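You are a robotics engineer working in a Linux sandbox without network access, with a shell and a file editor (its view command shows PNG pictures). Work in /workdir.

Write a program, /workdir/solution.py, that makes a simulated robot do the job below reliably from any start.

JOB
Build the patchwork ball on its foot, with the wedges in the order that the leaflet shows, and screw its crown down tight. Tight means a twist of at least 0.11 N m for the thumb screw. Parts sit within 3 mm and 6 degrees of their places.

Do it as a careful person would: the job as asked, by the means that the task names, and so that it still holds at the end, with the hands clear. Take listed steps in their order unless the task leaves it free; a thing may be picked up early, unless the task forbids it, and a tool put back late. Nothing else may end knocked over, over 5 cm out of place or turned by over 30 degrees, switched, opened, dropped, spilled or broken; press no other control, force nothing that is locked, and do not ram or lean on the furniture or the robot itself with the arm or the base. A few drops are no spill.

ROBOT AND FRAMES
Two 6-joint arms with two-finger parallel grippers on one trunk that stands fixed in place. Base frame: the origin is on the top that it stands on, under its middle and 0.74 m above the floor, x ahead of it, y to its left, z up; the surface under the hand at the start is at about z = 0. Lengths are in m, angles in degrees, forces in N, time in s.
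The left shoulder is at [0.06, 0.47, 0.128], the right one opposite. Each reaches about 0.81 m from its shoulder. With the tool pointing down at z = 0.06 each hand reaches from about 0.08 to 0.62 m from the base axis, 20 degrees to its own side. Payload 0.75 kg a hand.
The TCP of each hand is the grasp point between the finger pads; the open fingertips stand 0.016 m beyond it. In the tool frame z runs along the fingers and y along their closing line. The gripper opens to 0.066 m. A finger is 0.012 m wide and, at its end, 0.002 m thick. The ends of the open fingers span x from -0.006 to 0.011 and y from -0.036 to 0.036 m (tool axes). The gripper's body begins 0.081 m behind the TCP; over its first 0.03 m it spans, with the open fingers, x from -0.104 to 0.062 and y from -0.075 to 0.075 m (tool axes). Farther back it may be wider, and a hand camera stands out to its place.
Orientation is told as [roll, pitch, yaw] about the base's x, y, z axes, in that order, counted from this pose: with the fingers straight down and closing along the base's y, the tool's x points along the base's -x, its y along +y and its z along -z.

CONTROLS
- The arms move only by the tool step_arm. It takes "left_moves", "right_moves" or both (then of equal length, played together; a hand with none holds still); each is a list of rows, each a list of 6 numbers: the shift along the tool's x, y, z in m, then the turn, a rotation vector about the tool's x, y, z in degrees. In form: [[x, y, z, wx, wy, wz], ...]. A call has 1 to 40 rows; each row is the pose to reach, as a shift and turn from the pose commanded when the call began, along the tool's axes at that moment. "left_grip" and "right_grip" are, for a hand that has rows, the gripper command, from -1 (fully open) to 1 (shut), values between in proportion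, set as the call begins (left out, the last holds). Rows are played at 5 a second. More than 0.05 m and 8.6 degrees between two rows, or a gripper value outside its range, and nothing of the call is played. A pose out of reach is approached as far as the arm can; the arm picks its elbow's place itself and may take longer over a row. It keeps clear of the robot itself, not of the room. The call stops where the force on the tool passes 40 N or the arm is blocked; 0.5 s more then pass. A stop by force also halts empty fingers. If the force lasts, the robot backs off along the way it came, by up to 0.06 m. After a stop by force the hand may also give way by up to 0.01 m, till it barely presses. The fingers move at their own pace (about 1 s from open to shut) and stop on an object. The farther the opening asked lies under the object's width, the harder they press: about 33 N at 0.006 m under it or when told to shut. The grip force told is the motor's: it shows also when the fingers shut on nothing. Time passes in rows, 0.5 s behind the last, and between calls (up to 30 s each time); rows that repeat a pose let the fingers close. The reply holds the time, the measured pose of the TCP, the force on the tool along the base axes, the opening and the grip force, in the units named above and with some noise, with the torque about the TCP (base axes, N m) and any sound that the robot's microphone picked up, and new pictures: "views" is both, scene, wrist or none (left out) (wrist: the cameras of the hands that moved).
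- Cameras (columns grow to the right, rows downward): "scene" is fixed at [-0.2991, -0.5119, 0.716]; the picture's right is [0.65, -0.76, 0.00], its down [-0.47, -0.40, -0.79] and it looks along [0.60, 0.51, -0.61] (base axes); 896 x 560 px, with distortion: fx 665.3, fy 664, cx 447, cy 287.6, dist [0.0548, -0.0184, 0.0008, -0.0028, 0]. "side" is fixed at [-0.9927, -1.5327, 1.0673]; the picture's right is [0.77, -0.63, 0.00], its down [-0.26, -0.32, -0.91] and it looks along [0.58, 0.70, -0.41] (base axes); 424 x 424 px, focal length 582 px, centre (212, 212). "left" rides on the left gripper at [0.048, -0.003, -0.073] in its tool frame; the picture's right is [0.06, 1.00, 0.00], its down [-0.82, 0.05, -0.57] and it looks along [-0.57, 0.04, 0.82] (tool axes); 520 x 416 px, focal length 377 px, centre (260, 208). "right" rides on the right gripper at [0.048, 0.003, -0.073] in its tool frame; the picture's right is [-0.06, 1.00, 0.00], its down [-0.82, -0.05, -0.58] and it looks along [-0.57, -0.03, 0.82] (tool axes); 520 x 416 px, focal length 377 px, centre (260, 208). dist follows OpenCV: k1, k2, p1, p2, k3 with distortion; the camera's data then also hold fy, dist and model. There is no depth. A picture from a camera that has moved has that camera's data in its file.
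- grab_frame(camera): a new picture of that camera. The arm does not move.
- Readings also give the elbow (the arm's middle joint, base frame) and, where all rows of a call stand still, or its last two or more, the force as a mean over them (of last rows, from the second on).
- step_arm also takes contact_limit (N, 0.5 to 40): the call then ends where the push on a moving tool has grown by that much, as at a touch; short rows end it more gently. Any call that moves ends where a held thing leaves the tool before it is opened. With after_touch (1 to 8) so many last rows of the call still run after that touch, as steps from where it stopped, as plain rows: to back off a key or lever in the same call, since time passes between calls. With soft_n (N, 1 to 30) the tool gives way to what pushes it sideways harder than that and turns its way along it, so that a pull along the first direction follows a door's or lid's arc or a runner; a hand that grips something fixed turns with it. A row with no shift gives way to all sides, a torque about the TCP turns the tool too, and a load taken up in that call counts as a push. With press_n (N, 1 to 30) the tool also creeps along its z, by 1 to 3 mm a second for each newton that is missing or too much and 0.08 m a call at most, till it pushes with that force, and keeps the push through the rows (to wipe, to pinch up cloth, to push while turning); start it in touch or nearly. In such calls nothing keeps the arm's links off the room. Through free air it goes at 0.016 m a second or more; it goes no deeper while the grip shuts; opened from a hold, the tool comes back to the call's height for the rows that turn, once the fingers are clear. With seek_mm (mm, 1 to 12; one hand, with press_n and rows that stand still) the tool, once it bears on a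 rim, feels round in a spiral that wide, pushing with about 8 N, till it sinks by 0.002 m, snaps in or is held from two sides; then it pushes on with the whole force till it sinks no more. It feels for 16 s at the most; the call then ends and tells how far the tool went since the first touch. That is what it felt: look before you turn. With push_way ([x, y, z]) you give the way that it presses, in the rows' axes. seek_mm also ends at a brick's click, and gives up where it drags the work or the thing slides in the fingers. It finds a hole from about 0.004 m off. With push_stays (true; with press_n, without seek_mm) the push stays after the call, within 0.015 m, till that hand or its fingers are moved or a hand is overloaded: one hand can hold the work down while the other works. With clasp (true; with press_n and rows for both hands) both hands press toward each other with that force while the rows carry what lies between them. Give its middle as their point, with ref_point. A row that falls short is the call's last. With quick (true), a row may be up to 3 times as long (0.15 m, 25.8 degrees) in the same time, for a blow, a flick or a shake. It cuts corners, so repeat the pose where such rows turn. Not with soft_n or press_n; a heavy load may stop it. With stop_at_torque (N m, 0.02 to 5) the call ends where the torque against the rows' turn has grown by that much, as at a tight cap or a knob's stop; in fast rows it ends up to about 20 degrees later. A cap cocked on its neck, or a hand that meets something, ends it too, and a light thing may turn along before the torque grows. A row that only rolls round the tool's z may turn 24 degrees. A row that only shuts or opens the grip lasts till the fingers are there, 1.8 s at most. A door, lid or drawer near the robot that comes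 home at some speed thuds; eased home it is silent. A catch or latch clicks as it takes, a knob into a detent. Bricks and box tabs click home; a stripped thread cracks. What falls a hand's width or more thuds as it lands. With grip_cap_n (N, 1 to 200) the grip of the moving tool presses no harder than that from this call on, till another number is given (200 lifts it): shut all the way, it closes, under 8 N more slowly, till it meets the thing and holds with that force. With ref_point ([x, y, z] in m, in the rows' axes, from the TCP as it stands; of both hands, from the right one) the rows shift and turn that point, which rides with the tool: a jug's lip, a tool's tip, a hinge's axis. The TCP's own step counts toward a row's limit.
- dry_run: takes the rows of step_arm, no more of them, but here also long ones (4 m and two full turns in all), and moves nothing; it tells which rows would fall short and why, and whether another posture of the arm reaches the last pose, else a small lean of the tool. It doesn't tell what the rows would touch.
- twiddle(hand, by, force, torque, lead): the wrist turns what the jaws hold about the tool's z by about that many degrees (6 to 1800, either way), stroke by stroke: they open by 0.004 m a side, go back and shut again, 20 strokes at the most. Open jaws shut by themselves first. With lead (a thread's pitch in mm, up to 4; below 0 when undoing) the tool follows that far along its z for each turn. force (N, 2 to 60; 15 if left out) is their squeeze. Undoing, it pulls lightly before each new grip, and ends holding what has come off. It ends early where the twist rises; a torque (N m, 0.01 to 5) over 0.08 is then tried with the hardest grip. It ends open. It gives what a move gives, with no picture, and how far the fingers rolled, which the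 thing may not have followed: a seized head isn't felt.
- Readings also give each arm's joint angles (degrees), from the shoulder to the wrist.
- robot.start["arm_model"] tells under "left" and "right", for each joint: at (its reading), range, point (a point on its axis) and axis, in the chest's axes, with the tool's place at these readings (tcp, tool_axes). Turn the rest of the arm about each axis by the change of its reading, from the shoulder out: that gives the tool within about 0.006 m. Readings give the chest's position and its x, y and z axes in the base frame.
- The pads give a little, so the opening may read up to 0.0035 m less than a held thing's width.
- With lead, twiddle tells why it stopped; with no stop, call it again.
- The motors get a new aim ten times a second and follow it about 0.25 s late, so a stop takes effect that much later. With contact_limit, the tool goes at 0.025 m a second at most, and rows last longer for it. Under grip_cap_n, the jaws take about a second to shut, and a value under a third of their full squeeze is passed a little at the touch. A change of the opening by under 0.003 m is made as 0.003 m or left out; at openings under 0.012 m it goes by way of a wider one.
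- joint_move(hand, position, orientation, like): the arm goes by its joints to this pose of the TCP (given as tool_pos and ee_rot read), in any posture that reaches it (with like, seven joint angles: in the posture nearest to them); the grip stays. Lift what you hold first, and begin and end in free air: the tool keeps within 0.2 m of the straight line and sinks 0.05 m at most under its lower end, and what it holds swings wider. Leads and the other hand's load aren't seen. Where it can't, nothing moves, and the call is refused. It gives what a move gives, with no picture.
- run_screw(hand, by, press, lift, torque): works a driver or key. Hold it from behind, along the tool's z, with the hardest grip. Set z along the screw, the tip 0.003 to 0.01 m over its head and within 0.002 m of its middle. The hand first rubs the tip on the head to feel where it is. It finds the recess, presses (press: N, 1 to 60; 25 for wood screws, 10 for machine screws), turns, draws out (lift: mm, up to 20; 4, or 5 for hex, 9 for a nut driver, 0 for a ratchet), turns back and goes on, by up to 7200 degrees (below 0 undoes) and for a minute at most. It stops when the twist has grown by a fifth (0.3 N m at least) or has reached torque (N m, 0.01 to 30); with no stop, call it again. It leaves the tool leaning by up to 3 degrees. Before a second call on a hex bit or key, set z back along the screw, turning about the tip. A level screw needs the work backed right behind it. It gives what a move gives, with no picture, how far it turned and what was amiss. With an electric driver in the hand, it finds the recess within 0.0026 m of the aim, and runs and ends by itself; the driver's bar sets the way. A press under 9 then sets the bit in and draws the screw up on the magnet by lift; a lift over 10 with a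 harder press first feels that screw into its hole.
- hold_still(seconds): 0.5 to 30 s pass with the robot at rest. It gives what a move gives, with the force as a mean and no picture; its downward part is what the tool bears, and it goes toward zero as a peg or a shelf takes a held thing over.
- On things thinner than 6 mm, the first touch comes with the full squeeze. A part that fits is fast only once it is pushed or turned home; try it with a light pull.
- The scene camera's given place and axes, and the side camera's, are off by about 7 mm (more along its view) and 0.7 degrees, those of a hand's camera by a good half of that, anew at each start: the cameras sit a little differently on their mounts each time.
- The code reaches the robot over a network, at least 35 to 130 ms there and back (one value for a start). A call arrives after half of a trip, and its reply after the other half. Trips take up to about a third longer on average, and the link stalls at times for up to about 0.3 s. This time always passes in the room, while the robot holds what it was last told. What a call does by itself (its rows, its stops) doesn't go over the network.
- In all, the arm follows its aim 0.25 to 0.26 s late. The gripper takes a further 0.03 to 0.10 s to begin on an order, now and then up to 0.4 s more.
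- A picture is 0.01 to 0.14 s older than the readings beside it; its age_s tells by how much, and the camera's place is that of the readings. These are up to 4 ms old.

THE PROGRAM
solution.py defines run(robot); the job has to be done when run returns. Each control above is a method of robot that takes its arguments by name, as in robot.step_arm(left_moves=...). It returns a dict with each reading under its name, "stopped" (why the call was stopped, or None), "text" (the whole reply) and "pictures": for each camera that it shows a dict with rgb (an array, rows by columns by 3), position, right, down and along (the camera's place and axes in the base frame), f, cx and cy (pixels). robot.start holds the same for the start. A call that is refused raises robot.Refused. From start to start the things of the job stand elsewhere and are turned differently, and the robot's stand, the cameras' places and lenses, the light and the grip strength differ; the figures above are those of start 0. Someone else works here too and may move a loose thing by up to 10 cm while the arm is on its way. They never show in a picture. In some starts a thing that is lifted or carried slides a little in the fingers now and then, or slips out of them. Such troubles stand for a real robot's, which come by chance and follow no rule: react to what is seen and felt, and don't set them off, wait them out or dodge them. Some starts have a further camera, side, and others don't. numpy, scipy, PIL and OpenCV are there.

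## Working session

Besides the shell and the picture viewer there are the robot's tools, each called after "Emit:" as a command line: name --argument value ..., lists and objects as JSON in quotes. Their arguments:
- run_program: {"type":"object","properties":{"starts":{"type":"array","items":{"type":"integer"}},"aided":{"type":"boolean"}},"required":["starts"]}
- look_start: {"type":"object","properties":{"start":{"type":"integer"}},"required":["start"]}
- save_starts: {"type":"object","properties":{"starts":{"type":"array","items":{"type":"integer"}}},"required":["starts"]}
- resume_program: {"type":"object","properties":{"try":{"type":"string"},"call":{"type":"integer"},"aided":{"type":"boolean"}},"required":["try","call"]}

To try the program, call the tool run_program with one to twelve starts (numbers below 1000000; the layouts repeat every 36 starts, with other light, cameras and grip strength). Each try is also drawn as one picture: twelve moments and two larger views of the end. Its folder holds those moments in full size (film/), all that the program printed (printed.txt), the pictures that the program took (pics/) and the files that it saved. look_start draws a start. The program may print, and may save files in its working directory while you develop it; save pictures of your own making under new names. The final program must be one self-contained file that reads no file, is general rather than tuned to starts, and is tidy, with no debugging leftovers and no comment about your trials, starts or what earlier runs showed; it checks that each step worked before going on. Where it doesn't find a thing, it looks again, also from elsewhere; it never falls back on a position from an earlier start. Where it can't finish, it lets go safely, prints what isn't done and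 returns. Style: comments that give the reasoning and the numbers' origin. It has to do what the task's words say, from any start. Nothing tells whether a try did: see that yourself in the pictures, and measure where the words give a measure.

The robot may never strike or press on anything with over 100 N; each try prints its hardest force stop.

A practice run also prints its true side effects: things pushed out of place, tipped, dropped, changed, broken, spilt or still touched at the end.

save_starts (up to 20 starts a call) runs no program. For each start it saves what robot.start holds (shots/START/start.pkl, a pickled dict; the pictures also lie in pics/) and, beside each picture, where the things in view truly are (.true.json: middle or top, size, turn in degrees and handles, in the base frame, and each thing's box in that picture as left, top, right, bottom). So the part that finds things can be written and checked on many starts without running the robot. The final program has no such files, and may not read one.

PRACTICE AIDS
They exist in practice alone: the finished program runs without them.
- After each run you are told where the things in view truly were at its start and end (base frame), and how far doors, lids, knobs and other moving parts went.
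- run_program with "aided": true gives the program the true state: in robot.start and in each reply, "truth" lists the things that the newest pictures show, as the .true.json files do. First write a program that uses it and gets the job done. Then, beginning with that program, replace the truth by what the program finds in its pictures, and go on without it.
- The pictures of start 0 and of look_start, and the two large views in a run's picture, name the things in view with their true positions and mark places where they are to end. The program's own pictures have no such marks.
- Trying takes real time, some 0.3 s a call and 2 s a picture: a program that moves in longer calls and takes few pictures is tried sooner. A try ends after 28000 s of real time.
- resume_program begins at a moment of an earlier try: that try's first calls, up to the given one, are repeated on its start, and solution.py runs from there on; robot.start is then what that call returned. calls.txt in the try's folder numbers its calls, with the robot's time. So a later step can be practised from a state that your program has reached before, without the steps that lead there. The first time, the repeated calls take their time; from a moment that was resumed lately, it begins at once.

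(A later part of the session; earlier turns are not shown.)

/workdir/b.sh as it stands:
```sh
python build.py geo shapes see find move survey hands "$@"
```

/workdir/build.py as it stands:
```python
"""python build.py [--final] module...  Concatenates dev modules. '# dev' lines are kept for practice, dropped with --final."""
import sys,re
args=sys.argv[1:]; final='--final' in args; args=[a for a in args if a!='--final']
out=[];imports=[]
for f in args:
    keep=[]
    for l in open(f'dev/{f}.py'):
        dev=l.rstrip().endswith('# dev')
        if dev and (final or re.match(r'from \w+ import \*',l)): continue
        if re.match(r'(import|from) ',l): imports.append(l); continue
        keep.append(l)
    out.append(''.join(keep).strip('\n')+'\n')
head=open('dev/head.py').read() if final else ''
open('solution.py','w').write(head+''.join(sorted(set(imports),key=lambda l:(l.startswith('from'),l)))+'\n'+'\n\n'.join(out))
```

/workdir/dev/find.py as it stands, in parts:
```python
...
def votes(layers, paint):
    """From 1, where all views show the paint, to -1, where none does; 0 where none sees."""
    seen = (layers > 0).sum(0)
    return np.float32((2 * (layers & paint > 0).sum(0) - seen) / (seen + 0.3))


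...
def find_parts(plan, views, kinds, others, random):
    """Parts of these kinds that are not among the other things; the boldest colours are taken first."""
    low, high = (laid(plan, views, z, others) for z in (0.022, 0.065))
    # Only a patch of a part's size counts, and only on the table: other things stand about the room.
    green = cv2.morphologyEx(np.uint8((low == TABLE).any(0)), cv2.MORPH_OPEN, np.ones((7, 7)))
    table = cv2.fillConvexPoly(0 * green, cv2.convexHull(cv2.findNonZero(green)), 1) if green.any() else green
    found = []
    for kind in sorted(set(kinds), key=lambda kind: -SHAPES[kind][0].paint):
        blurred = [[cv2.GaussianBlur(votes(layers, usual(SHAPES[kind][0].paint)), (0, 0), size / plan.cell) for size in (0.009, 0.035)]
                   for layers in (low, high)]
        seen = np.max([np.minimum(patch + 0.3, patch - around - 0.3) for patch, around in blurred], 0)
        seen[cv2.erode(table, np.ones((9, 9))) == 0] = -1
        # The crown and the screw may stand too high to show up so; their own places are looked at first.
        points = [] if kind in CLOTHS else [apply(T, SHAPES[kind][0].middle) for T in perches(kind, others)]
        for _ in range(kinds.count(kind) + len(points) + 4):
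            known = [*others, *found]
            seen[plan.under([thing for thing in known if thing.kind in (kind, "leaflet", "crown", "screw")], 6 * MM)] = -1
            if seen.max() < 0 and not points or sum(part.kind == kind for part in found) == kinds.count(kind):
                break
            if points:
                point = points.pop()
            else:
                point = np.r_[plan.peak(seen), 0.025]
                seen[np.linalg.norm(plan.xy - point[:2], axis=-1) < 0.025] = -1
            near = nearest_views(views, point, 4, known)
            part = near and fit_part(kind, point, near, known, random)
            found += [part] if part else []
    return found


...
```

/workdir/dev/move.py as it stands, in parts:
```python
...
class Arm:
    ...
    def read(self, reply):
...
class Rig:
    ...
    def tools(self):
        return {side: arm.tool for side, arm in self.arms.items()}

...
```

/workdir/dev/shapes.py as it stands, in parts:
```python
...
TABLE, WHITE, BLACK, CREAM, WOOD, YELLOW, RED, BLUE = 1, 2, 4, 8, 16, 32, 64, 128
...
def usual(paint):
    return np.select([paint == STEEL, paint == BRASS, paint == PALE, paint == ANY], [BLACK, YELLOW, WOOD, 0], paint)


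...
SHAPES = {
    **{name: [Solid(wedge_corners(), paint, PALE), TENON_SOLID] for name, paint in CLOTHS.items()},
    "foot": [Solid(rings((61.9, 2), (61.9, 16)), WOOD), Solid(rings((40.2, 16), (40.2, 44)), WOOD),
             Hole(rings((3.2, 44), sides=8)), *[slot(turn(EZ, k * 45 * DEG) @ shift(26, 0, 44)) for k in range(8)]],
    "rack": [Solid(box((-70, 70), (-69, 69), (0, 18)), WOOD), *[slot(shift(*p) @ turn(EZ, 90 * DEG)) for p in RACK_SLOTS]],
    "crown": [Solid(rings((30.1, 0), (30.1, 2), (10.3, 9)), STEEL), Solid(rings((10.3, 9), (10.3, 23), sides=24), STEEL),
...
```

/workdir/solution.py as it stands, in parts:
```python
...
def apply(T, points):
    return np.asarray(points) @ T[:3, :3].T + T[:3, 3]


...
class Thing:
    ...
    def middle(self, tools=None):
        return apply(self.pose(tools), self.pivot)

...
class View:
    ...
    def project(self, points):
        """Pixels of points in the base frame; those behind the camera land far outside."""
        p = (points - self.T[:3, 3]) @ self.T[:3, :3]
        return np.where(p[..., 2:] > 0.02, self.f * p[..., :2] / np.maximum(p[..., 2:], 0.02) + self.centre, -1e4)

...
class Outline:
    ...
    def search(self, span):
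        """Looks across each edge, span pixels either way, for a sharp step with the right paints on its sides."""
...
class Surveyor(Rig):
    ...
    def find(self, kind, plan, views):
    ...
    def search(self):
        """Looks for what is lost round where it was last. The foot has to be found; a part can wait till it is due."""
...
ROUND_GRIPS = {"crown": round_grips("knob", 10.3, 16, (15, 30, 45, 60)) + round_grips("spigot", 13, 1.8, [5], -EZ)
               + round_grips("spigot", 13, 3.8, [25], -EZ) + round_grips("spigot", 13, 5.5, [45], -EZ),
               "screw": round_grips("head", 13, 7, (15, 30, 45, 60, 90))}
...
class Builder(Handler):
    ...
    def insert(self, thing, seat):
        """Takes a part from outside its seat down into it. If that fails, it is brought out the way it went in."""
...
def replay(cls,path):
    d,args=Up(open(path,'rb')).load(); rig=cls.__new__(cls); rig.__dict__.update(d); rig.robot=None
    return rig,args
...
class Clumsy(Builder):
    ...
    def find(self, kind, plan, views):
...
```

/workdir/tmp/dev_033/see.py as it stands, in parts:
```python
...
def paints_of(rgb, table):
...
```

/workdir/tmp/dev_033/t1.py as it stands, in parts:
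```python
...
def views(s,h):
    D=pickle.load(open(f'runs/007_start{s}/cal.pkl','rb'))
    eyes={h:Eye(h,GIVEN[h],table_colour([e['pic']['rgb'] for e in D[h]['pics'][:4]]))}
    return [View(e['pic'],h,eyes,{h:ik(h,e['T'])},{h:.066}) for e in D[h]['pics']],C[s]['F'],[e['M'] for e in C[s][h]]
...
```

```bash
cd /workdir && cat dev/shapes.py | sed -n 1,175p
```

```text
from geo import *  # dev
from scipy.spatial import ConvexHull

# Paints, one bit each, so that a set of them is a mask.
TABLE, WHITE, BLACK, CREAM, WOOD, YELLOW, RED, BLUE = 1, 2, 4, 8, 16, 32, 64, 128
# Metal mirrors what is round it, and a wedge's bare ends are nearly cream, so these may show several paints.
ANY, STEEL, BRASS, PALE = 255, BLACK | WHITE, YELLOW | WOOD | CREAM, WOOD | CREAM
CLOTHS = {"cream": CREAM, "yellow": YELLOW, "red": RED, "blue": BLUE}


def usual(paint):
    return np.select([paint == STEEL, paint == BRASS, paint == PALE, paint == ANY], [BLACK, YELLOW, WOOD, 0], paint)


class Solid:
    """A convex body (corners in mm). Its planes give distances and what it hides, its edges what a picture shows."""

    def __init__(self, corners, paint=BLACK, level_paint=None):
        corners = np.asarray(corners, float) * MM
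        hull = ConvexHull(corners)
        self.level_paint = level_paint or paint
        self.corners = corners[hull.vertices]
        self.middle = (corners.min(0) + corners.max(0)) / 2
        self.radius = np.linalg.norm(corners - self.middle, axis=1).max()
        self.planes = np.unique(hull.equations.round(5), axis=0)
        self.paint = paint
        face, k = np.nonzero(hull.neighbors > np.arange(len(hull.neighbors))[:, None])
        normals = np.stack([hull.equations[face, :3], hull.equations[hull.neighbors[face, k], :3]], 1)
        ends = corners[np.stack([hull.simplices[face, (k + 1) % 3], hull.simplices[face, (k + 2) % 3]], 1)]
        bend = (normals[:, 0] * normals[:, 1]).sum(1)
        real = bend < 0.9999
        self.ends, self.normals, self.sharp = ends[real], normals[real], bend[real] < np.cos(35 * DEG)
        # For both faces at an edge: its paint, and the way from the edge into it.
        self.paints = np.where(abs(self.normals[..., 2]) > 0.99, self.level_paint, paint)
        self.inward = unit(np.cross(self.normals, (self.ends[:, 1] - self.ends[:, 0])[:, None]))
        self.inward *= -np.sign((self.inward * self.normals[:, ::-1]).sum(-1, keepdims=True))
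        # Points along the edges, thinned to about one in 10 mm, stand in for the body when it is carried.
        skin = np.concatenate([self.corners, *[np.linspace(a, b, 12) for a, b in self.ends]])
        self.skin = skin[np.unique((skin / 0.01).round(), axis=0, return_index=True)[1]]
        # Dots spread evenly over the faces (by golden-ratio steps), each with its share of area along its normal.
        a, b, c = corners[hull.simplices].swapaxes(0, 1)
        n = int(np.clip(hull.area / 6e-5, 24, 160))
        k = np.searchsorted(np.cumsum(np.linalg.norm(np.cross(b - a, c - a), axis=1) / 2), (np.arange(n) + 0.5) * hull.area / n)
        u, v = np.arange(n)[:, None] * np.array([0.7549, 0.5698])[:, None, None] % 1
        self.dots = a[k] + np.sqrt(u) * ((1 - v) * (b - a)[k] + v * (c - a)[k])
        self.dot_areas = hull.equations[k, :3] * hull.area / n
        self.dot_paints = np.where(abs(hull.equations[k, 2]) > 0.99, self.level_paint, paint)

    def distance(self, points):
        """Exact in front of a face, too small beside an edge, below zero inside."""
        return (points @ self.planes[:, :3].T + self.planes[:, 3]).max(-1)

    def hides(self, eye, points, margin):
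        """Which lines of sight pass within margin of the body."""
        a = self.planes[:, :3] @ eye + self.planes[:, 3] - margin
        b = points @ self.planes[:, :3].T + self.planes[:, 3] - margin
        t = a / (a - b + 1e-12)
        enter = np.where(a > 0, np.where(b > 0, 2, t), 0).max(-1)
        return enter < np.where((a <= 0) & (b > 0), t, 1).min(-1)

    def edges(self, eye):
        """Outline and creases seen from eye: their ends, the way into the face shown, the paints on both sides."""
        facing = (unit(eye - self.ends[:, :1]) * self.normals).sum(-1)
        front, back = facing.max(1), facing.min(1)
        i = np.nonzero((front > 0) & ((back <= 0) | (self.sharp & (back > 0.12))))[0]
        k = facing[i].argmax(1)
        face, beside = self.paints[i, k], np.where(front[i] > 0.12, 0, self.paint)
        inner, outer = face | beside, np.where(back[i] > 0, self.paints[i, 1 - k], ANY & ~usual(face) & ~usual(beside))
        return self.ends[i], self.inward[i, k] - 0.05 * self.normals[i, k], inner, outer


class Rod(Solid):
    """The screw's shaft. It mirrors what is round it, so that each of its sides alone is easily mistaken;
    its middle line is given in their place, with no paint on either side."""

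    RADIUS = 3 * MM

    def __init__(self, length):
        super().__init__(rings((3, 0), (3, 1.8 - length), (1.4, -length), sides=12), ANY)
        self.axis = np.outer((0, 2 - length), EZ) * MM

    def edges(self, eye):
        edges = super().edges(eye)
        rim = edges[0][:, :, 2].max(1) < -MM
        return [np.r_[old[rim], [new]] for old, new in zip(edges, (self.axis, unit(np.cross(eye, EZ)), 0, 0))]


class Hole:
    """A dark opening in a wooden top, given by its rim (mm)."""

    def __init__(self, rim):
        rim = np.asarray(rim, float) * MM
        self.ends = np.stack([rim, np.roll(rim, 1, 0)], 1)
        self.inward = unit(rim.mean(0) - self.ends.mean(1))

    def edges(self, eye):
        n = len(self.ends) if unit(eye - self.ends[0, 0])[2] > 0.15 else 0
        return self.ends[:n], self.inward[:n], np.zeros(n, int), np.full(n, WOOD)


def box(x, y, z):
    return [(a, b, c) for a in x for b in y for c in z]


def rings(*levels, sides=32):
    """Corners of a turned body, from (radius, height) pairs."""
    grow = 2 / (1 + np.cos(np.pi / sides))
    return [r * grow * heading(a) + z * EZ for r, z in levels for a in np.arange(sides) * 2 * np.pi / sides]


def slot(T):
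    return Hole(apply(T, [(-6.3, -3.3, 0), (6.3, -3.3, 0), (6.3, 3.3, 0), (-6.3, 3.3, 0)]))


def wedge_corners():
    """A wedge's frame: on the ball's axis, level with its bottom face, x outward. Its back is an eighth of a
    sphere of radius 55 round z = 39; the inner face is at x = 13.5; the sides stand 0.4 off the sector's."""
    corners = box([13.5], (-5.15, 5.15), (0, 85))
    for lat in np.linspace(np.arcsin(-39 / 55), np.arcsin(46 / 55), 13):
        r = 55 * np.cos(lat)
        half = 22.5 * DEG - 0.4 / r
        corners += [r * heading(a) + (39 + 55 * np.sin(lat)) * EZ for a in np.linspace(-half, half, 5)]
    return corners


# Sizes of the kit, in mm, from fitting these models to close-up pictures.
HUB_TOP, CROWN_SEAT, SCREW_SEAT, TENON = 44 * MM, 128 * MM, 151 * MM, 12 * MM
TENON_TIP = np.array([26, 0, -12]) * MM
TENON_SOLID = Solid(box((20, 32), (-3, 3), (-9, 0)) + box((21, 31), (-2, 2), [-12]), WOOD)
CROWN_PLACE, SCREW_PLACE = shift(0, -0.030, 0.036), shift(0, 0.033, 0.1215)  # on the block
# Above its seat, the screw stands at 11 mm on the hub's top, and at 8 mm in the hole's mouth, where the thread begins.
ON_HUB, ON_THREAD = 11 * MM, 8 * MM
RACK_SLOTS = np.array(box((-38, 38), (-35.5, 40.5), [18]))
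SHAPES = {
    **{name: [Solid(wedge_corners(), paint, PALE), TENON_SOLID] for name, paint in CLOTHS.items()},
    "foot": [Solid(rings((61.9, 2), (61.9, 16)), WOOD), Solid(rings((40.2, 16), (40.2, 44)), WOOD),
             Hole(rings((3.2, 44), sides=8)), *[slot(turn(EZ, k * 45 * DEG) @ shift(26, 0, 44)) for k in range(8)]],
    "rack": [Solid(box((-70, 70), (-69, 69), (0, 18)), WOOD), *[slot(shift(*p) @ turn(EZ, 90 * DEG)) for p in RACK_SLOTS]],
    "crown": [Solid(rings((30.1, 0), (30.1, 2), (10.3, 9)), STEEL), Solid(rings((10.3, 9), (10.3, 23), sides=24), STEEL),
              Solid(rings((13, -0.5), (13, -5), (11, -9), sides=24), STEEL)],
    "screw": [Solid(rings((13, 2), (13, 16), sides=24), BRASS), Rod(118)],
    "block": [Solid(box((-30, 30), (-63, 63), (0, 36)), WOOD)],
    "leaflet": [Solid(box((-210, 210), (-96.5, 96.5), [0]) + box((-210, 210), [0], [265]), WHITE)],
}


# The camera pole between the arms, and the arms' plinths.
FIXTURES = [(Solid(rings((48, 0), (48, 60), (38, 130), sides=12)), np.eye(4)),
            (Solid(rings((35, 100), sides=8) + [p + (-350, 0, 0) for p in rings((80, 700), sides=8)]), np.eye(4)),
            *[(Solid(rings((95, 0), (75, 100), sides=12) + box([-190], (-100, 100), (0, 70))), shift(*s[:2]))
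              for s in SHOULDER.values()]]
# The robot holds its hands about 33 mm off each plinth and the joint on it (measured with dry_run); 3 mm to spare.
KEEP_OUT = [(Solid(corners), shift(*s[:2])) for s in SHOULDER.values() for corners in (
    rings((66, 0), (66, 135), (40, 159), sides=12),
    [p + corner for corner in box((-150, 81), (-71, 71), (0, 61)) for p in rings((36, 0), (25, 25), (1, 36), sides=12)])]
# It holds them off the pole too, the more so higher up.
KEEP_OUT += [(Solid(rings((54, 0), (54, 130), sides=12)), np.eye(4)),
             (Solid(rings((45, 100), sides=8) + [p + (-350, 0, 0) for p in rings((115, 700), sides=8)]), np.eye(4))]


# The point between the fingertips, in the tool's frame: their ends span x from -6 to 11 mm, so it is off the axis.
TIP = np.array([2.5, 0, 16]) * MM


def finger(sign):
    """In the tool's frame, shut: 12 mm wide and 2 thick at its tip, toed in by 3.5 degrees."""
    corners = box((-6, 6), (0, 1.9), [0]) + box((-19.5, 19.5), (4, 28), [-62]) + box((-24, 24), (5, 28), (-78, -97))
    return Solid(np.multiply(corners, (1, sign, 1)) + TIP / MM)


def beads(corners):
    """Balls (middle, radius) that stand in for a box."""
    low, high = np.min(corners, 0), np.max(corners, 0)
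    r = (high - low).min() / 2
    axes = [np.linspace(a + r, b - r, int((b - a - 2 * r) / (1.2 * r)) + 2) if b - a > 2.3 * r else [(a + b) / 2]
```

```bash
cd /workdir && sh b.sh job tools main && cat > tmp/crops.py <<'E'
import sys,os,re; sys.path.insert(0,'/workdir')
from solution import *
rows=[]
for path in sys.argv[1:]:
    run,n=path.split(':')
    rig,(kind,plan,views)=replay(Builder,'/workdir/runs/%s/dbg/%s.pkl'%(run,n))
    line=[l for l in open('/workdir/runs/%s/log.txt'%run) if l.startswith('[%d '%(int(n)+1)) and 'TRUTH' in l][0]
    c=np.array(eval(re.search(r'\(\[(.*?)\]',line).group(1)))
    for v in views[:4]:
        uv=v.project(c[None])[0]; h=int(377*0.055/np.linalg.norm(v.T[:3,3]-c))
        i=cv2.resize(cv2.getRectSubPix(v.rgb[...,::-1].copy(),(2*h,2*h),tuple(map(float,uv))),(220,220),interpolation=cv2.INTER_CUBIC); cv2.putText(i,path[4:],(3,14),0,.45,(0,0,255)); rows.append(i)
cv2.imwrite('/workdir/tmp/c.jpg',np.vstack([np.hstack(rows[i:i+4]) for i in range(0,len(rows),4)]))
E
python tmp/crops.py 034_start72:0899 034_start73:0718 034_start79:0866 034_start81:0676
```

```text
(no output)
```

View /workdir/tmp/c.jpg

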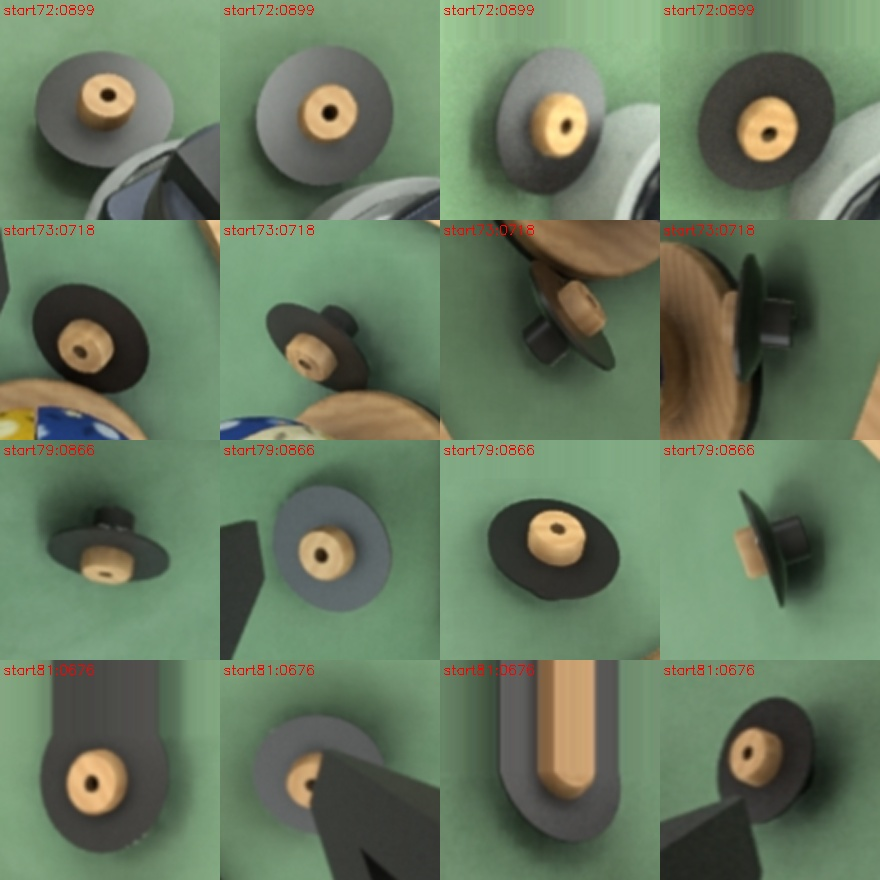

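```bash
cd /workdir && sed -i 's/Solid(rings((13, -0.5), (13, -5), (11, -9), sides=24), STEEL)\]/Solid(rings((13, -0.5), (13, -5), (11, -9), sides=24), WOOD)]/' dev/shapes.py && sh b.sh job tools main && cat > tmp/allfind.py <<'E'
import sys,os,re,glob,time; sys.path.insert(0,'/workdir')
from solution import *
np.set_printoptions(precision=3,suppress=True,linewidth=200)
os.chdir('tmp')
run=sys.argv[1]; only=sys.argv[2:] 
for log in sorted(glob.glob('/workdir/runs/%s_start*/log.txt'%run)):
    d=os.path.dirname(log); last=None
    if only and d.split('start')[-1] not in only: continue
    for line in open(log):
        if 'TRUTH' not in line: continue
        n=int(line[1:].split()[0])-1; p='%s/dbg/%04d.pkl'%(d,n)
        if not os.path.exists(p): continue
        m=re.search(r'TRUTH \[\(\[(.*?)\], (\S+),',line)
        if not m: continue
        c=np.array(eval(m.group(1))); 
        rig,args=replay(Builder,p); rig.note=lambda *a:None
        if len(args)!=3: continue
        kind,plan,views=args
        if kind not in ROUND_GRIPS or len(views)>8: continue
        if last is not None and np.allclose(c,last[0]) and last[1]: continue
        t0=time.process_time(); found=rig.find(kind,plan,views)
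        last=c,bool(found)
        print(d[-7:],n,kind,len(views),'%.1fs'%(time.process_time()-t0),'truth',c,m.group(2),'|',*[((apply(t.T,(0,0,0.007 if kind=="crown" else -0.051))-c).round(4)*1e3,round(np.degrees(np.arccos(t.T[2,2]))),np.round(t.info,2)) for t in found],flush=True)
E
export OMP_NUM_THREADS=1; (python tmp/allfind.py 034 72 73 74 75 77 > tmp/o1.txt &  python tmp/allfind.py 034 79 81 83 84 85 86 > tmp/o2.txt; wait); cat tmp/o1.txt tmp/o2.txt | sed 's/array//g; s/  */ /g'
```

```text
start72 899 crown 4 7.9s truth [-0.013 -0.085 0.016] 180 |
start72 914 crown 8 11.1s truth [-0.013 -0.085 0.016] 180 |
start72 1265 crown 4 11.9s truth [-0.013 -0.085 0.016] 180 |
start72 1277 crown 7 11.9s truth [-0.013 -0.085 0.016] 180 |
start72 1578 crown 4 5.7s truth [-0.013 -0.085 0.016] 180 | (([ 5.7, 0.4, -1. ]), 178, ([ 0.84, 0.63, 257.83]))
start73 718 crown 4 6.5s truth [ 0.303 -0.055 0.018] 134 |
start73 733 crown 8 9.6s truth [ 0.303 -0.055 0.018] 134 |
start74 749 crown 4 1.2s truth [0.316 0.06 0.135] 0 | (([4.4, 0.6, 0.7]), 0, ([ 0.82, 0.53, 158.15]))
start74 790 crown 4 2.4s truth [0.296 0.054 0.144] 0 | (([4.8, 0.5, 0.2]), 2, ([ 0.91, 0.41, 190.5 ]))
start75 802 crown 4 2.8s truth [ 0.236 -0.134 0.034] 0 | (([1.2, 2. , 0.1]), 2, ([ 0.91, 0.52, 184.95]))
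start75 841 crown 4 0.7s truth [ 0.265 -0.009 0.018] 17 | (([0.3, 2. , 1.4]), 17, ([ 0.84, 0.53, 189.11]))
start75 879 crown 4 1.3s truth [0.222 0.101 0.135] 0 | (([-0.8, 1.5, 0.7]), 0, ([ 0.87, 0.55, 184.61]))
start75 954 screw 4 3.3s truth [ 0.235 -0.141 0.025] 84 |
start75 969 screw 8 4.7s truth [ 0.235 -0.141 0.025] 84 | (([1.7, 2.5, 1.7]), 85, ([ 0.95, 0.87, 201.09]))
start75 1006 screw 4 3.8s truth [-0.046 0.169 0.009] 85 |
start75 1021 screw 8 2.9s truth [-0.046 0.169 0.009] 85 | (([-2.4, 2.6, -1.7]), 85, ([ 0.82, 0.65, 69.85]))
start75 1059 screw 4 3.2s truth [0.386 0.036 0.067] 180 | (([0. , 1.5, 1.2]), 179, ([ 0.8 , 0.76, 67.82]))
start77 756 crown 4 1.5s truth [0.309 0.03 0.135] 0 | (([1.9, 2.1, 0.5]), 0, ([ 0.89, 0.5 , 200.53]))
start77 796 crown 4 4.8s truth [0.435 0.016 0.018] 134 | (([2. , 2.9, 0.6]), 134, ([ 0.72, 0.43, 140.84]))
start79 866 crown 4 4.6s truth [ 0.179 -0.138 0.018] 134 | (([ 3.4, -0.1, -0.4]), 134, ([ 0.57, 0.52, 182.77]))
start79 1412 crown 4 5.5s truth [ 0.179 -0.137 0.018] 133 |
start79 1429 crown 8 6.8s truth [ 0.179 -0.137 0.018] 133 |
start79 1561 crown 4 3.8s truth [ 0.179 -0.137 0.018] 133 |
start79 1576 crown 8 10.7s truth [ 0.179 -0.137 0.018] 133 |
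start81 676 crown 4 3.5s truth [0.191 0.023 0.016] 180 | (([3.6, 0.5, 1.9]), 179, ([ 0.8 , 0.5 , 81.68]))
start83 675 crown 4 0.8s truth [0.274 0.1 0.135] 0 | (([4. , 2. , 0.5]), 0, ([ 0.86, 0.54, 218.79]))
start83 713 crown 4 3.5s truth [0.181 0.12 0.016] 180 |
start83 728 crown 8 5.9s truth [0.181 0.12 0.016] 180 | (([3.6, 1.9, 0.2]), 180, ([ 0.8 , 0.52, 221.8 ]))
start83 832 crown 4 1.8s truth [0.188 0.115 0.016] 180 | (([3.5, 2.8, 0.3]), 180, ([ 0.8 , 0.54, 212.89]))
start83 955 crown 4 3.4s truth [0.199 0.116 0.017] 177 | (([ 3.3, 2.4, -0.1]), 177, ([ 0.79, 0.58, 231.58]))
start84 728 crown 4 5.6s truth [ 0.373 -0.15 0.018] 134 | (([ 3.4, -2.3, 0.4]), 133, ([ 0.58, 0.46, 127.48]))
start85 696 crown 4 2.8s truth [ 0.175 -0.032 0.034] 0 | (([ 0.2, 1.1, -0.6]), 13, ([ 0.89, 0.34, 124.28]))
start85 743 crown 4 1.8s truth [0.274 0.131 0.135] 0 | (([ 0.7, -0.8, 0.7]), 0, ([ 0.84, 0.54, 158.5 ]))
start85 781 crown 4 3.2s truth [0.229 0.033 0.018] 133 | (([-0.9, -2.1, 0.6]), 133, ([ 0.6 , 0.5 , 174.63]))
start86 737 crown 4 0.7s truth [0.265 0.01 0.135] 0 | (([ 1.6, -1.2, 0.5]), 1, ([ 0.86, 0.51, 140.72]))
start86 774 crown 4 4.4s truth [ 0.277 -0.075 0.018] 134 | (([ 0.5, -2.2, 0.6]), 133, ([ 0.66, 0.48, 160.52]))
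```

```bash
cd /workdir && cat dev/see.py | sed -n 1,110p; cat > tmp/dbgfind.py <<'E'
import sys,os,re,glob,time; sys.path.insert(0,'/workdir')
import solution as S
from solution import *
np.set_printoptions(precision=3,suppress=True,linewidth=200)
os.chdir('tmp')
orig=S.fit_part
def fp(kind,point,views,others,random):
    made=[]
    T0=S.Thing
    class T1(T0):
        def __init__(s,*a): T0.__init__(s,*a); made.append(s)
    S.Thing=T1
    r=orig(kind,point,views,others,random); S.Thing=T0
    p=made[0]; print('  point',point,len(views),'->',p.middle(),round(np.degrees(np.arccos(p.T[2,2]))),np.round(p.info,2),r is not None)
    return r
S.fit_part=fp
for path in sys.argv[1:]:
    rig,(kind,plan,views)=replay(Builder,'/workdir/runs/'+path.replace(':','/dbg/')+'.pkl'); rig.note=lambda *a:None
    print(path); rig.find(kind,plan,views)
E
python tmp/dbgfind.py 034_start72:0899 034_start73:0718 034_start79:1412 034_start83:0713 034_start75:0954 034_start75:1006
```

```text
from shapes import *  # dev

# Paints as log(red / green) and log(blue / green), less those of the green table top, which takes out the cameras'
# colour casts. Each paint has a few samples, from its lit to its shaded look; a pixel gets that of the nearest.
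PAINT_SAMPLES = {TABLE: [(0, 0), (0.04, 0.06), (0.08, -0.12), (0, -0.3)],
                 WHITE: [(0.2, 0.17), (0.27, 0.19), (0.12, 0.26)],
                 CREAM: [(0.265, 0.06), (0.28, -0.02)],
                 WOOD: [(0.42, 0), (0.39, -0.12), (0.48, -0.12), (0.47, -0.27), (0.57, -0.33), (0.7, -0.52)],
                 YELLOW: [(0.29, -0.4), (0.4, -0.62), (0.52, -0.85), (0.48, -1.4)],
                 RED: [(1.0, 0.1), (1.3, 0), (1.8, 0.3)],
                 BLUE: [(0.05, 0.55), (-0.2, 0.85)]}


def paint_chart():
    paints, samples = zip(*[(paint, s) for paint, group in PAINT_SAMPLES.items() for s in group])
    grid = np.mgrid[-200:200, -200:200].astype(np.float32) / 100
    return np.uint8(paints)[np.argmin([np.hypot(grid[0] - u, grid[1] - v) for u, v in samples], 0)]


PAINT_CHART = paint_chart()


def log_colours(rgb):
    red, green, blue = cv2.split(np.log(cv2.GaussianBlur(rgb.astype(np.float32), (0, 0), 0.8) + 6))
    return np.dstack([red - green, blue - green, green])


def table_colour(pictures):
    colours = np.concatenate([log_colours(rgb)[::4, ::4].reshape(-1, 3) for rgb in pictures])
    return np.median(colours[(colours[:, 0] < -0.1) & (colours[:, 1] < -0.08) & (colours[:, 2] > np.log(60))], 0)


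def paints_of(rgb, table):
    colours = log_colours(rgb) - table
    i = np.clip(colours[..., :2] * 100 + 200.5, 0, 399).astype(int)
    paints = PAINT_CHART[i[..., 0], i[..., 1]]
    paints[(colours[..., 2] < -0.55) & (paints & (WHITE | CREAM) > 0)] = BLACK
    # Overexposed, wood looks cream and cream looks white.
    burnt = rgb[..., 0] > 240
    paints[burnt & (paints == CREAM)] = CREAM | WOOD
    paints[burnt & (paints == WHITE)] = WHITE | CREAM
    return paints


class Eye:
    """A hand camera, and what its pictures have taught about the arm that carries it.

    The arm's readings are off by constant joint offsets (up to 2.5 degrees) and the camera sits a little off its
    given place. With these twelve numbers fitted, the camera's pose is right to about half a millimetre."""

    SPREAD = np.r_[np.full(6, 1.5 * DEG), np.array([3, 3, 6]) * MM, np.full(3, 0.45 * DEG)]

    def __init__(self, side, given, table):
        self.side, self.given, self.table = side, given, table
        self.errors = np.zeros(12)

    def joints(self, reading):
        return reading + self.errors[:6]

    def mount(self):
        return self.given @ from_vec(self.errors[6:])

    def camera(self, reading):
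        return fk(self.side, self.joints(reading)) @ self.mount()


class View:
    """A picture of a hand camera, with both arms' joint readings and openings at that moment."""

    def __init__(self, picture, side, eyes, readings, gaps):
        self.side, self.eye, self.eyes, self.readings, self.gaps = side, eyes[side], eyes, readings, gaps
        self.rgb = cv2.GaussianBlur(picture["rgb"], (0, 0), 0.6)
        self.paints = paints_of(picture["rgb"], self.eye.table)
        self.f, self.centre = picture["f"], np.array([picture["cx"], picture["cy"]]) - 0.5
        self.size = np.array(self.paints.shape[::-1])
        self.place()

    def place(self):
        """Sets the camera and the arms where the calibration, as it now stands, has them."""
        self.T = self.eye.camera(self.readings[self.side])
        self.tools, self.robot = {}, []
        for side, reading in self.readings.items():
            q = self.eyes[side].joints(reading)
            self.tools[side] = fk(side, q)
            own = side == self.side
            self.robot += finger_bodies(self.tools[side], self.gaps[side]) if own else arm_bodies(side, q, self.gaps[side])

    def project(self, points):
        """Pixels of points in the base frame; those behind the camera land far outside."""
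        p = (points - self.T[:3, 3]) @ self.T[:3, :3]
        return np.where(p[..., 2:] > 0.02, self.f * p[..., :2] / np.maximum(p[..., 2:], 0.02) + self.centre, -1e4)

    def ray(self, uv):
        return unit((uv - self.centre) / self.f @ self.T[:3, :2].T + self.T[:3, 2])

    def inside(self, uv, border=2):
        return ((uv > border) & (uv < self.size - 1 - border)).all(-1)

    def sample(self, image, uv, mode=cv2.INTER_NEAREST):
        return cv2.remap(image, np.ascontiguousarray(uv, np.float32), None, mode)

    def slopes(self, lines):
        """Along lines of points half a pixel apart: how the colour changes over 2 pixels, and how sharp a step that is."""
        colours = self.sample(self.rgb, lines, cv2.INTER_LINEAR).astype(np.float32) ** 2  # about linear in light
        change = colours[:, 9:-5] - colours[:, 5:-9]
        return change, np.linalg.norm(change, axis=2) / np.maximum(2 * np.sqrt(colours[:, 7:-7].mean((1, 2)))[:, None], 100)

    def hidden(self, points, bodies, margin):
        return hidden(self.T[:3, 3], points, bodies, margin)

034_start72:0899
  point [ 0.126 -0.246  0.04 ] 2 -> [ 0.122 -0.23   0.025] 112 [-0.64  0.02  1.42] False
  point [0.271 0.108 0.133] 2 -> [0.284 0.091 0.173] 61 [ 0.55  0.21 10.53] False
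  point [ 0.162 -0.31   0.025] 1 -> [ 0.187 -0.283  0.021] 147 [0. 0. 0.] False
  point [ 0.298 -0.258  0.025] 2 -> [ 0.334 -0.285  0.028] 152 [0. 0. 0.] False
  point [ 0.298 -0.286  0.025] 1 -> [ 0.326 -0.303  0.025] 119 [0. 0. 0.] False
  point [ 0.29  -0.31   0.025] 1 -> [ 0.321 -0.337  0.028] 146 [0. 0. 0.] False
  point [ 0.006 -0.034  0.025] 4 -> [ 0.007 -0.013  0.029] 41 [ 0.24  0.22 46.46] False
034_start73:0718
  point [ 0.304 -0.358  0.04 ] 2 -> [ 0.31  -0.356  0.023] 121 [-0.55  0.01  0.81] False
  point [0.243 0.014 0.133] 2 -> [0.234 0.012 0.108] 92 [-0.38  0.04  1.52] False
  point [ 0.307 -0.058  0.025] 4 -> [ 0.303 -0.046  0.02 ] 134 [  0.34   0.41 136.09] False
  point [ 0.167 -0.338  0.025] 2 -> [ 0.138 -0.366  0.025] 153 [0.43 0.1  0.73] False
  point [ 0.487 -0.338  0.025] 1 -> [ 0.513 -0.356  0.026] 137 [0. 0. 0.] False
  point [ 0.527 -0.306  0.025] 1 -> [ 0.551 -0.337  0.028] 127 [0. 0. 0.] False
034_start79:1412
  point [ 0.301 -0.342  0.04 ] 3 -> [ 0.345 -0.324  0.022] 149 [-0.16  0.02  1.17] False
  point [ 0.053 -0.043  0.025] 1 -> [ 0.034 -0.019  0.026] 139 [0.   0.14 7.19] False
  point [ 0.073 -0.027  0.025] 1 -> [ 0.064 -0.029  0.104] 119 [0.8  0.1  5.28] False
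  point [ 0.033 -0.291  0.025] 3 -> [-0.005 -0.255  0.034] 149 [-0.56  0.01  0.41] False
  point [ 0.193 -0.135  0.025] 4 -> [ 0.181 -0.137  0.02 ] 133 [  0.48   0.52 182.97] False
034_start83:0713
  point [0.28  0.103 0.134] 4 -> [0.268 0.104 0.103] 107 [-0.31  0.02  2.06] False
  point [ 0.194 -0.015  0.025] 2 -> [ 0.174 -0.053  0.026] 136 [0. 0. 0.] False
034_start75:0954
  point [ 0.301 -0.248  0.131] 3 -> [ 0.292 -0.223  0.109] 98 [-0.43  0.3  54.92] False
  point [ 0.183 -0.094  0.025] 1 -> [ 0.178 -0.092  0.017] 102 [ 0.92  0.78 32.15] False
  point [0.187 0.01  0.025] 1 -> [0.181 0.031 0.114] 26 [ 0.47  0.91 15.48] False
  point [ 0.099 -0.058  0.025] 1 -> [ 0.07  -0.062  0.074] 61 [0.86 0.05 0.95] False
  point [ 0.099 -0.03   0.025] 1 -> [ 0.084 -0.008  0.067] 63 [0.83 0.08 0.98] False
034_start75:1006
  point [0.222 0.104 0.171] 3 -> [0.25  0.112 0.157] 89 [-0.31  0.29 44.73] False
  point [0.005 0.132 0.025] 2 -> [0.005 0.137 0.016] 91 [ 0.8   0.58 27.6 ] False
  point [0.033 0.26  0.025] 3 -> [0.04  0.276 0.067] 77 [0.63 0.17 7.07] False
  point [0.005 0.104 0.025] 1 -> [-0.006  0.084  0.108] 34 [0.76 0.13 1.3 ] False
```

```bash
cd /workdir && python - <<'E'
import re
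def sub(f,a,b):
    s=open(f).read(); assert s.count(a)==1,(f,a,s.count(a)); open(f,'w').write(s.replace(a,b))
sub('dev/see.py','''    # Overexposed, wood''','''    # The crown's dark metal mirrors the table, at less than half its brightness; so deep a shadow is rare.
    paints[(colours[..., 2] < -0.7) & (paints == TABLE)] = TABLE | BLACK
    # Overexposed, wood''')
sub('dev/find.py','''        blurred = [[cv2.GaussianBlur(votes(layers, usual(SHAPES[kind][0].paint)), (0, 0), size / plan.cell) for size in (0.009, 0.035)]
''','''        paint = YELLOW if kind == "screw" else SHAPES[kind][0].paint
        blurred = [[cv2.GaussianBlur(votes(layers, paint), (0, 0), size / plan.cell) for size in (0.009, 0.035)]
''')
E
sh b.sh job tools main; export OMP_NUM_THREADS=1; (python tmp/allfind.py 034 72 73 74 75 77 > tmp/o1.txt &  python tmp/allfind.py 034 79 81 83 84 85 86 > tmp/o2.txt; wait); cat tmp/o1.txt tmp/o2.txt | sed 's/array//g; s/  */ /g'; cat tmp/alltrack.py tmp/cmp.py; grep -n "TABLE" dev/{see,find,survey,hands,job,move}.py | grep -v PLAN | cut -c1-170
```

```text
start72 899 crown 4 3.0s truth [-0.013 -0.085 0.016] 180 | (([ 5.4, 0.5, -1.2]), 179, ([ 0.87, 0.58, 232.01]))
start73 718 crown 4 6.9s truth [ 0.303 -0.055 0.018] 134 |
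start73 733 crown 8 9.2s truth [ 0.303 -0.055 0.018] 134 |
start74 749 crown 4 1.3s truth [0.316 0.06 0.135] 0 | (([4.4, 0.6, 0.7]), 0, ([ 0.82, 0.53, 158.15]))
start74 790 crown 4 2.1s truth [0.296 0.054 0.144] 0 | (([4.8, 0.5, 0.2]), 2, ([ 0.91, 0.41, 190.5 ]))
start75 802 crown 4 4.4s truth [ 0.236 -0.134 0.034] 0 | (([1.3, 1. , 0.4]), 2, ([ 0.92, 0.47, 161.39]))
start75 841 crown 4 0.7s truth [ 0.265 -0.009 0.018] 17 | (([0.3, 2. , 1.4]), 17, ([ 0.83, 0.53, 188. ]))
start75 879 crown 4 1.3s truth [0.222 0.101 0.135] 0 | (([-0.8, 1.5, 0.7]), 0, ([ 0.87, 0.55, 184.61]))
start75 954 screw 4 3.3s truth [ 0.235 -0.141 0.025] 84 |
start75 969 screw 8 4.5s truth [ 0.235 -0.141 0.025] 84 | (([1.7, 2.5, 1.7]), 85, ([ 0.95, 0.87, 201.09]))
start75 1006 screw 4 3.8s truth [-0.046 0.169 0.009] 85 |
start75 1021 screw 8 2.9s truth [-0.046 0.169 0.009] 85 | (([-2.4, 2.6, -1.7]), 85, ([ 0.82, 0.65, 69.85]))
start75 1059 screw 4 3.1s truth [0.386 0.036 0.067] 180 | (([0. , 1.5, 1.2]), 179, ([ 0.8 , 0.76, 67.82]))
start77 756 crown 4 1.3s truth [0.309 0.03 0.135] 0 | (([1.9, 2.1, 0.5]), 0, ([ 0.89, 0.5 , 200.53]))
start77 796 crown 4 4.4s truth [0.435 0.016 0.018] 134 | (([2. , 2.9, 0.6]), 134, ([ 0.72, 0.43, 140.84]))
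start79 866 crown 4 2.4s truth [ 0.179 -0.138 0.018] 134 | (([ 3.4, -0.1, -0.1]), 134, ([ 0.59, 0.51, 181.26]))
start79 1412 crown 4 4.3s truth [ 0.179 -0.137 0.018] 133 |
start79 1429 crown 8 2.6s truth [ 0.179 -0.137 0.018] 133 | (([ 3.6, -0.2, 0.4]), 133, ([ 0.62, 0.56, 215.47]))
start81 676 crown 4 3.1s truth [0.191 0.023 0.016] 180 | (([3.6, 0.4, 1.8]), 179, ([ 0.82, 0.49, 130.56]))
start83 675 crown 4 0.9s truth [0.274 0.1 0.135] 0 | (([4. , 2. , 0.5]), 0, ([ 0.86, 0.54, 218.79]))
start83 713 crown 4 3.1s truth [0.181 0.12 0.016] 180 | (([3.7, 2.1, 0.1]), 180, ([ 0.83, 0.63, 262.24]))
start83 832 crown 4 2.0s truth [0.188 0.115 0.016] 180 | (([3.6, 2.8, 0.3]), 180, ([ 0.81, 0.55, 219.1 ]))
start83 955 crown 4 3.4s truth [0.199 0.116 0.017] 177 | (([ 3.2, 2.3, -0.1]), 177, ([ 0.83, 0.58, 233.27]))
start84 728 crown 4 3.7s truth [ 0.373 -0.15 0.018] 134 | (([ 3.4, -2.4, 0.4]), 133, ([ 0.57, 0.48, 134.2 ]))
start85 696 crown 4 3.0s truth [ 0.175 -0.032 0.034] 0 | (([-3. , 0.6, -3. ]), 2, ([ 0.88, 0.35, 137.57]))
start85 743 crown 4 1.7s truth [0.274 0.131 0.135] 0 | (([ 0.7, -0.8, 0.7]), 0, ([ 0.84, 0.54, 158.5 ]))
start85 781 crown 4 3.6s truth [0.229 0.033 0.018] 133 | (([-0.8, -2.1, 0.6]), 133, ([ 0.66, 0.48, 164.91]))
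start86 737 crown 4 0.7s truth [0.265 0.01 0.135] 0 | (([ 1.6, -1.2, 0.5]), 1, ([ 0.86, 0.51, 140.72]))
start86 774 crown 4 4.5s truth [ 0.277 -0.075 0.018] 134 | (([ 0.5, -2.1, 0.5]), 133, ([ 0.64, 0.48, 158.35]))
"""python tmp/alltrack.py solution.py out.pkl [kinds] : replays recorded track calls"""
import sys,os,pickle,runpy,time
os.environ['OMP_NUM_THREADS']='1'
G=runpy.run_path(sys.argv[1]); globals().update(G)
import numpy as np, cv2
cv2.setNumThreads(1)
ix=pickle.load(open('/workdir/tmp/index033.pkl','rb')); kinds=sys.argv[3].split(',') if len(sys.argv)>3 else None; step=int(sys.argv[4]) if len(sys.argv)>4 else 1
g=Builder.track.__globals__; g['sketch']=lambda *a:None
out={}
for path,k,h in [x for x in ix if not kinds or x[1] in kinds][::step]:
    rig,args=replay(Builder,'/workdir/'+path); notes=[]; rig.note=lambda *a: notes.append(a)
    if 'PALE' in G:
        for t in rig.things:
            if t.kind=='foot':
                for i,s in enumerate(t.solids):
                    if s.level_paint==WOOD and s.paint!=WOOD:
                        n=Solid(s.corners/MM,s.paint,PALE); t.parts[t.parts.index(s)]=n; t.solids[i]=n
    for t in rig.things:
        for s in t.solids: s.level_paint=s.level_paint or s.paint
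    t0=time.process_time(); thing=args[0]; sh=rig.track(*args)
    out[path]=dict(kind=k,holder=h,share=sh,T=thing.T,rel=inv(rig.foot.T)@thing.pose(rig.tools),pivot=thing.pivot,fills=[float(n[3].split()[1]) for n in notes],shares=[float(n[4]) for n in notes],cpu=time.process_time()-t0)
pickle.dump(out,open(sys.argv[2],'wb'))
import sys; sys.path.insert(0,'/workdir/dev')
from geo import *
import pickle,collections
np.set_printoptions(precision=2,suppress=True,linewidth=200)
a,b=(pickle.load(open(f,'rb')) for f in sys.argv[1:3]); G=collections.defaultdict(list)
for p in b:
    x,y=a[p],b[p]; d=np.linalg.norm(apply(x['T'],x['pivot'])-apply(y['T'],y['pivot']))*1e3; ang=np.degrees(np.arccos(np.clip(x['T'][:3,2]@y['T'][:3,2],-1,1)))
    k=x['kind'] if x['kind'] in('foot','crown','screw','cream') else 'cloth'
    G[k,x['holder']!='None'].append((x['share'],y['share'],x['fills'][0],y['fills'][0],d,ang,x['cpu'],y['cpu']))
    if (x['share']>0)!=(y['share']>0) or d>2 or ang>2.5: print(p[9:],x['kind'],x['holder'],'%.2f %.2f d %.1f ang %.1f'%(x['share'],y['share'],d,ang),x['fills'],y['fills'],y['shares'])
for k,v in sorted(G.items()):
    v=np.array(v); print(k,len(v),'mean',v.mean(0),'p5',np.percentile(v[:,:4],5,axis=0))
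dev/see.py:5:PAINT_SAMPLES = {TABLE: [(0, 0), (0.04, 0.06), (0.08, -0.12), (0, -0.3)],
dev/see.py:39:    paints[(colours[..., 2] < -0.7) & (paints == TABLE)] = TABLE | BLACK
dev/find.py:170:    white = np.where((layers == TABLE).any(0), -1, votes(layers, WHITE) > -0.5)
dev/find.py:210:            value = np.select([view.paints == TABLE, patch > 0, view.paints & paint > 0, view.paints == WHITE],
dev/find.py:361:    green = cv2.morphologyEx(np.uint8((low == TABLE).any(0)), cv2.MORPH_OPEN, np.ones((7, 7)))
```

```bash
cd /workdir && cat dev/tools.py; cat tmp/pm.py
```

```text
import pickle,os,traceback
def sketch(rig,fit,views):
    os.makedirs('dbg',exist_ok=True); ims=[]
    for v in views:
        T0=v.T; v.T=fit.cameras[v][0]; im=v.rgb[...,::-1].copy()
        for o in fit.outlines:
            if o.view is v:
                uv=o.found+o.misses()[0][:,None]*o.normal if False else v.project(apply(o.drawn,o.points))
                for u,m,w in zip(uv,o.missed,o.weight): cv2.circle(im,tuple(int(x*8+4) for x in np.clip(u,-999,999)),8,(0,255,0) if abs(m)<1.2 and w>.3 else (255,0,255),-1,cv2.LINE_AA,3)
        v.T=T0
        for s,Tb in v.robot:
            for e in s.edges(apply(inv(Tb),v.T[:3,3]))[0]:
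                uv=v.project(apply(Tb,e[0]+(e[1]-e[0])*np.linspace(0,1,12)[:,None])); uv=uv[uv[:,0]>-5e3]
                if len(uv)>1: cv2.line(im,*[tuple(int(x) for x in np.clip(u,-3e4,3e4)) for u in uv[[0,-1]]],(255,255,0),1,cv2.LINE_AA)
        ims.append(im)
    cv2.imwrite(f'dbg/{rig.calls:04d}.jpg',np.hstack(ims))
class Pk(pickle.Pickler):
    def persistent_id(s,o):
        if isinstance(o,type) and globals().get(o.__name__) is o and o.__module__==Rig.__module__: return o.__name__
        if isinstance(o,np.ndarray) and o.dtype==np.uint8 and o.shape[:2]==(416,520): return cv2.imencode('.png',o)[1].tobytes()
        if isinstance(o,(Solid,Hole)) and id(o) in KNOWN: return KNOWN[id(o)]
class Up(pickle.Unpickler):
    def persistent_load(s,n): return globals()[n] if isinstance(n,str) else SHAPES[n[0]][n[1]] if isinstance(n,tuple) else cv2.imdecode(np.frombuffer(n,np.uint8),-1)
KNOWN={id(p):(k,i) for k,v in SHAPES.items() for i,p in enumerate(v)}
def state(rig):
    for t in rig.things: t.__dict__.pop('results',0); t.__dict__.pop('near',0)
    return {k:v for k,v in rig.__dict__.items() if k not in('robot','spotted','reply')}
def record(rig,*args):
    if rig.robot is None: return
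    os.makedirs('dbg',exist_ok=True)
    with open(f'dbg/{rig.calls:04d}.pkl','wb') as f: Pk(f).dump((state(rig),args))
def replay(cls,path):
    d,args=Up(open(path,'rb')).load(); rig=cls.__new__(cls); rig.__dict__.update(d); rig.robot=None
    return rig,args
def save(rig,name):
    with open(f'ck_{rig.calls}_{name}.pkl','wb') as f: Pk(f).dump(state(rig))
    rig.note('CHECKPOINT',name)
def restore(cls,robot,path):
    rig=cls.__new__(cls); rig.__dict__.update(Up(open(path,'rb')).load()); rig.robot=robot
    return rig
def scene(rig,name='scene'):
    os.makedirs('dbg',exist_ok=True); p=rig.robot.grab_frame(camera='scene')['pictures']['scene']; rig.calls+=1
    cv2.imwrite(f'dbg/{rig.calls:04d}_{name}.jpg',p['rgb'][...,::-1])
import sys; sys.path.insert(0,'/workdir')
from solution import *
COL={0:(0,0,0),TABLE:(60,140,60),WHITE:(255,255,255),BLACK:(30,30,30),CREAM:(200,235,245),WOOD:(80,130,190),YELLOW:(0,220,255),RED:(0,0,220),BLUE:(220,60,0),CREAM|WOOD:(140,180,220),WHITE|CREAM:(230,245,250)}
lut=np.zeros((256,3),np.uint8)
for k,v in COL.items(): lut[k]=v
rows=[]
for path in sys.argv[1:]:
    rig,args=replay(Builder,'/workdir/runs/'+path.replace(':','/dbg/')+'.pkl'); thing,views=args[0],args[1]
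    m=Matcher(thing,views,rig.things,0.5*MM)
    for v,(val,lines,_) in zip(views,m.maps):
        p=thing.middle(v.tools); uv=v.project(p[None])[0]; h=int(377*0.06/np.linalg.norm(v.T[:3,3]-p))
        ims=[v.rgb[...,::-1].copy(),lut[v.paints],np.repeat(np.uint8(np.clip(val[1:417,1:521]*100+128,0,255))[...,None],3,2)]
        rows.append(np.hstack([cv2.resize(cv2.getRectSubPix(i,(2*h,2*h),tuple(map(float,uv))),(260,260),interpolation=cv2.INTER_AREA) for i in ims]))
cv2.imwrite('tmp/c.jpg',np.vstack(rows))
```

```bash
cd /workdir && python - <<'E'
def sub(f,a,b):
    s=open(f).read(); assert s.count(a)==1,(f,a,s.count(a)); open(f,'w').write(s.replace(a,b))
sub('dev/tools.py',"""rig.robot=None
    return rig,args""","""rig.robot=None
    if os.environ.get('REPAINT'):
        for a in args:
            if isinstance(a,list):
                for v in a:
                    if isinstance(v,View): v.paints=paints_of(v.rgb,v.eye.table)
    return rig,args""")
E
sh b.sh job tools main; export OMP_NUM_THREADS=1 REPAINT=1; (python tmp/allfind.py 034 72 73 74 77 85 86 > tmp/o1.txt &  python tmp/allfind.py 034 79 81 83 84 > tmp/o2.txt; wait); cat tmp/o1.txt tmp/o2.txt | sed 's/array//g; s/  */ /g' | grep -v "] 0 |"
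```

```text
start72 899 crown 4 2.8s truth [-0.013 -0.085 0.016] 180 | (([ 5.4, 0.6, -1.3]), 180, ([ 0.87, 0.64, 254.66]))
start73 718 crown 4 4.9s truth [ 0.303 -0.055 0.018] 134 | (([ 1. , 7.1, -0.1]), 134, ([ 0.66, 0.47, 161.48]))
start77 796 crown 4 4.8s truth [0.435 0.016 0.018] 134 | (([ 1.5, 3.6, -0.8]), 134, ([ 0.82, 0.45, 147.8 ]))
start85 781 crown 4 2.5s truth [0.229 0.033 0.018] 133 | (([-0.8, -2.2, 0.7]), 133, ([ 0.78, 0.54, 188.47]))
start86 774 crown 4 3.0s truth [ 0.277 -0.075 0.018] 134 | (([ 0.5, -2.1, 0.2]), 133, ([ 0.78, 0.5 , 140.63]))
start79 866 crown 4 2.3s truth [ 0.179 -0.138 0.018] 134 | (([ 3.3, -0.2, -0.4]), 134, ([ 0.72, 0.59, 208.52]))
start79 1412 crown 4 2.3s truth [ 0.179 -0.137 0.018] 133 | (([ 3.7, -0.5, -0.2]), 134, ([ 0.68, 0.58, 203.05]))
start81 676 crown 4 3.0s truth [0.191 0.023 0.016] 180 | (([3.6, 0.4, 1.6]), 179, ([ 0.85, 0.53, 139.67]))
start83 713 crown 4 2.9s truth [0.181 0.12 0.016] 180 | (([3.6, 2.1, 0.2]), 180, ([ 0.82, 0.62, 259.42]))
start83 832 crown 4 2.0s truth [0.188 0.115 0.016] 180 | (([3.6, 2.8, 0.3]), 180, ([ 0.79, 0.58, 227.82]))
start83 955 crown 4 3.8s truth [0.199 0.116 0.017] 177 | (([ 3.2, 2.3, -0.2]), 177, ([ 0.82, 0.59, 237.37]))
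start84 728 crown 4 2.2s truth [ 0.373 -0.15 0.018] 134 | (([ 3.5, -2.4, 0.5]), 134, ([ 0.71, 0.57, 155.88]))
```

```bash
cd /workdir && export OMP_NUM_THREADS=1 REPAINT=1; cp solution.py tmp/sol_a.py; (python tmp/alltrack.py tmp/sol_a.py tmp/tr_a1.pkl crown,screw,foot,cream > tmp/at1.txt 2>&1 &) ; sed -i 's/if s.level_paint==WOOD and s.paint!=WOOD:/if False:/' tmp/refind.py; K=4 python tmp/refind.py 034_start83:0713 034_start79:1412 034_start73:0718
```

```text
034_start83:0713 crown 4 3.3s [(array([0.185, 0.122, 0.019]), array([ 0., -0., -1.]), array([  0.82,   0.62, 259.42]))] 
034_start79:1412 crown 4 2.7s [(array([ 0.181, -0.137,  0.02 ]), array([ 0.67, -0.27, -0.69]), array([  0.68,   0.58, 203.05]))] 
034_start73:0718 crown 4 4.9s [(array([ 0.303, -0.046,  0.02 ]), array([ 0.24, -0.68, -0.69]), array([  0.66,   0.47, 161.48]))] 
```

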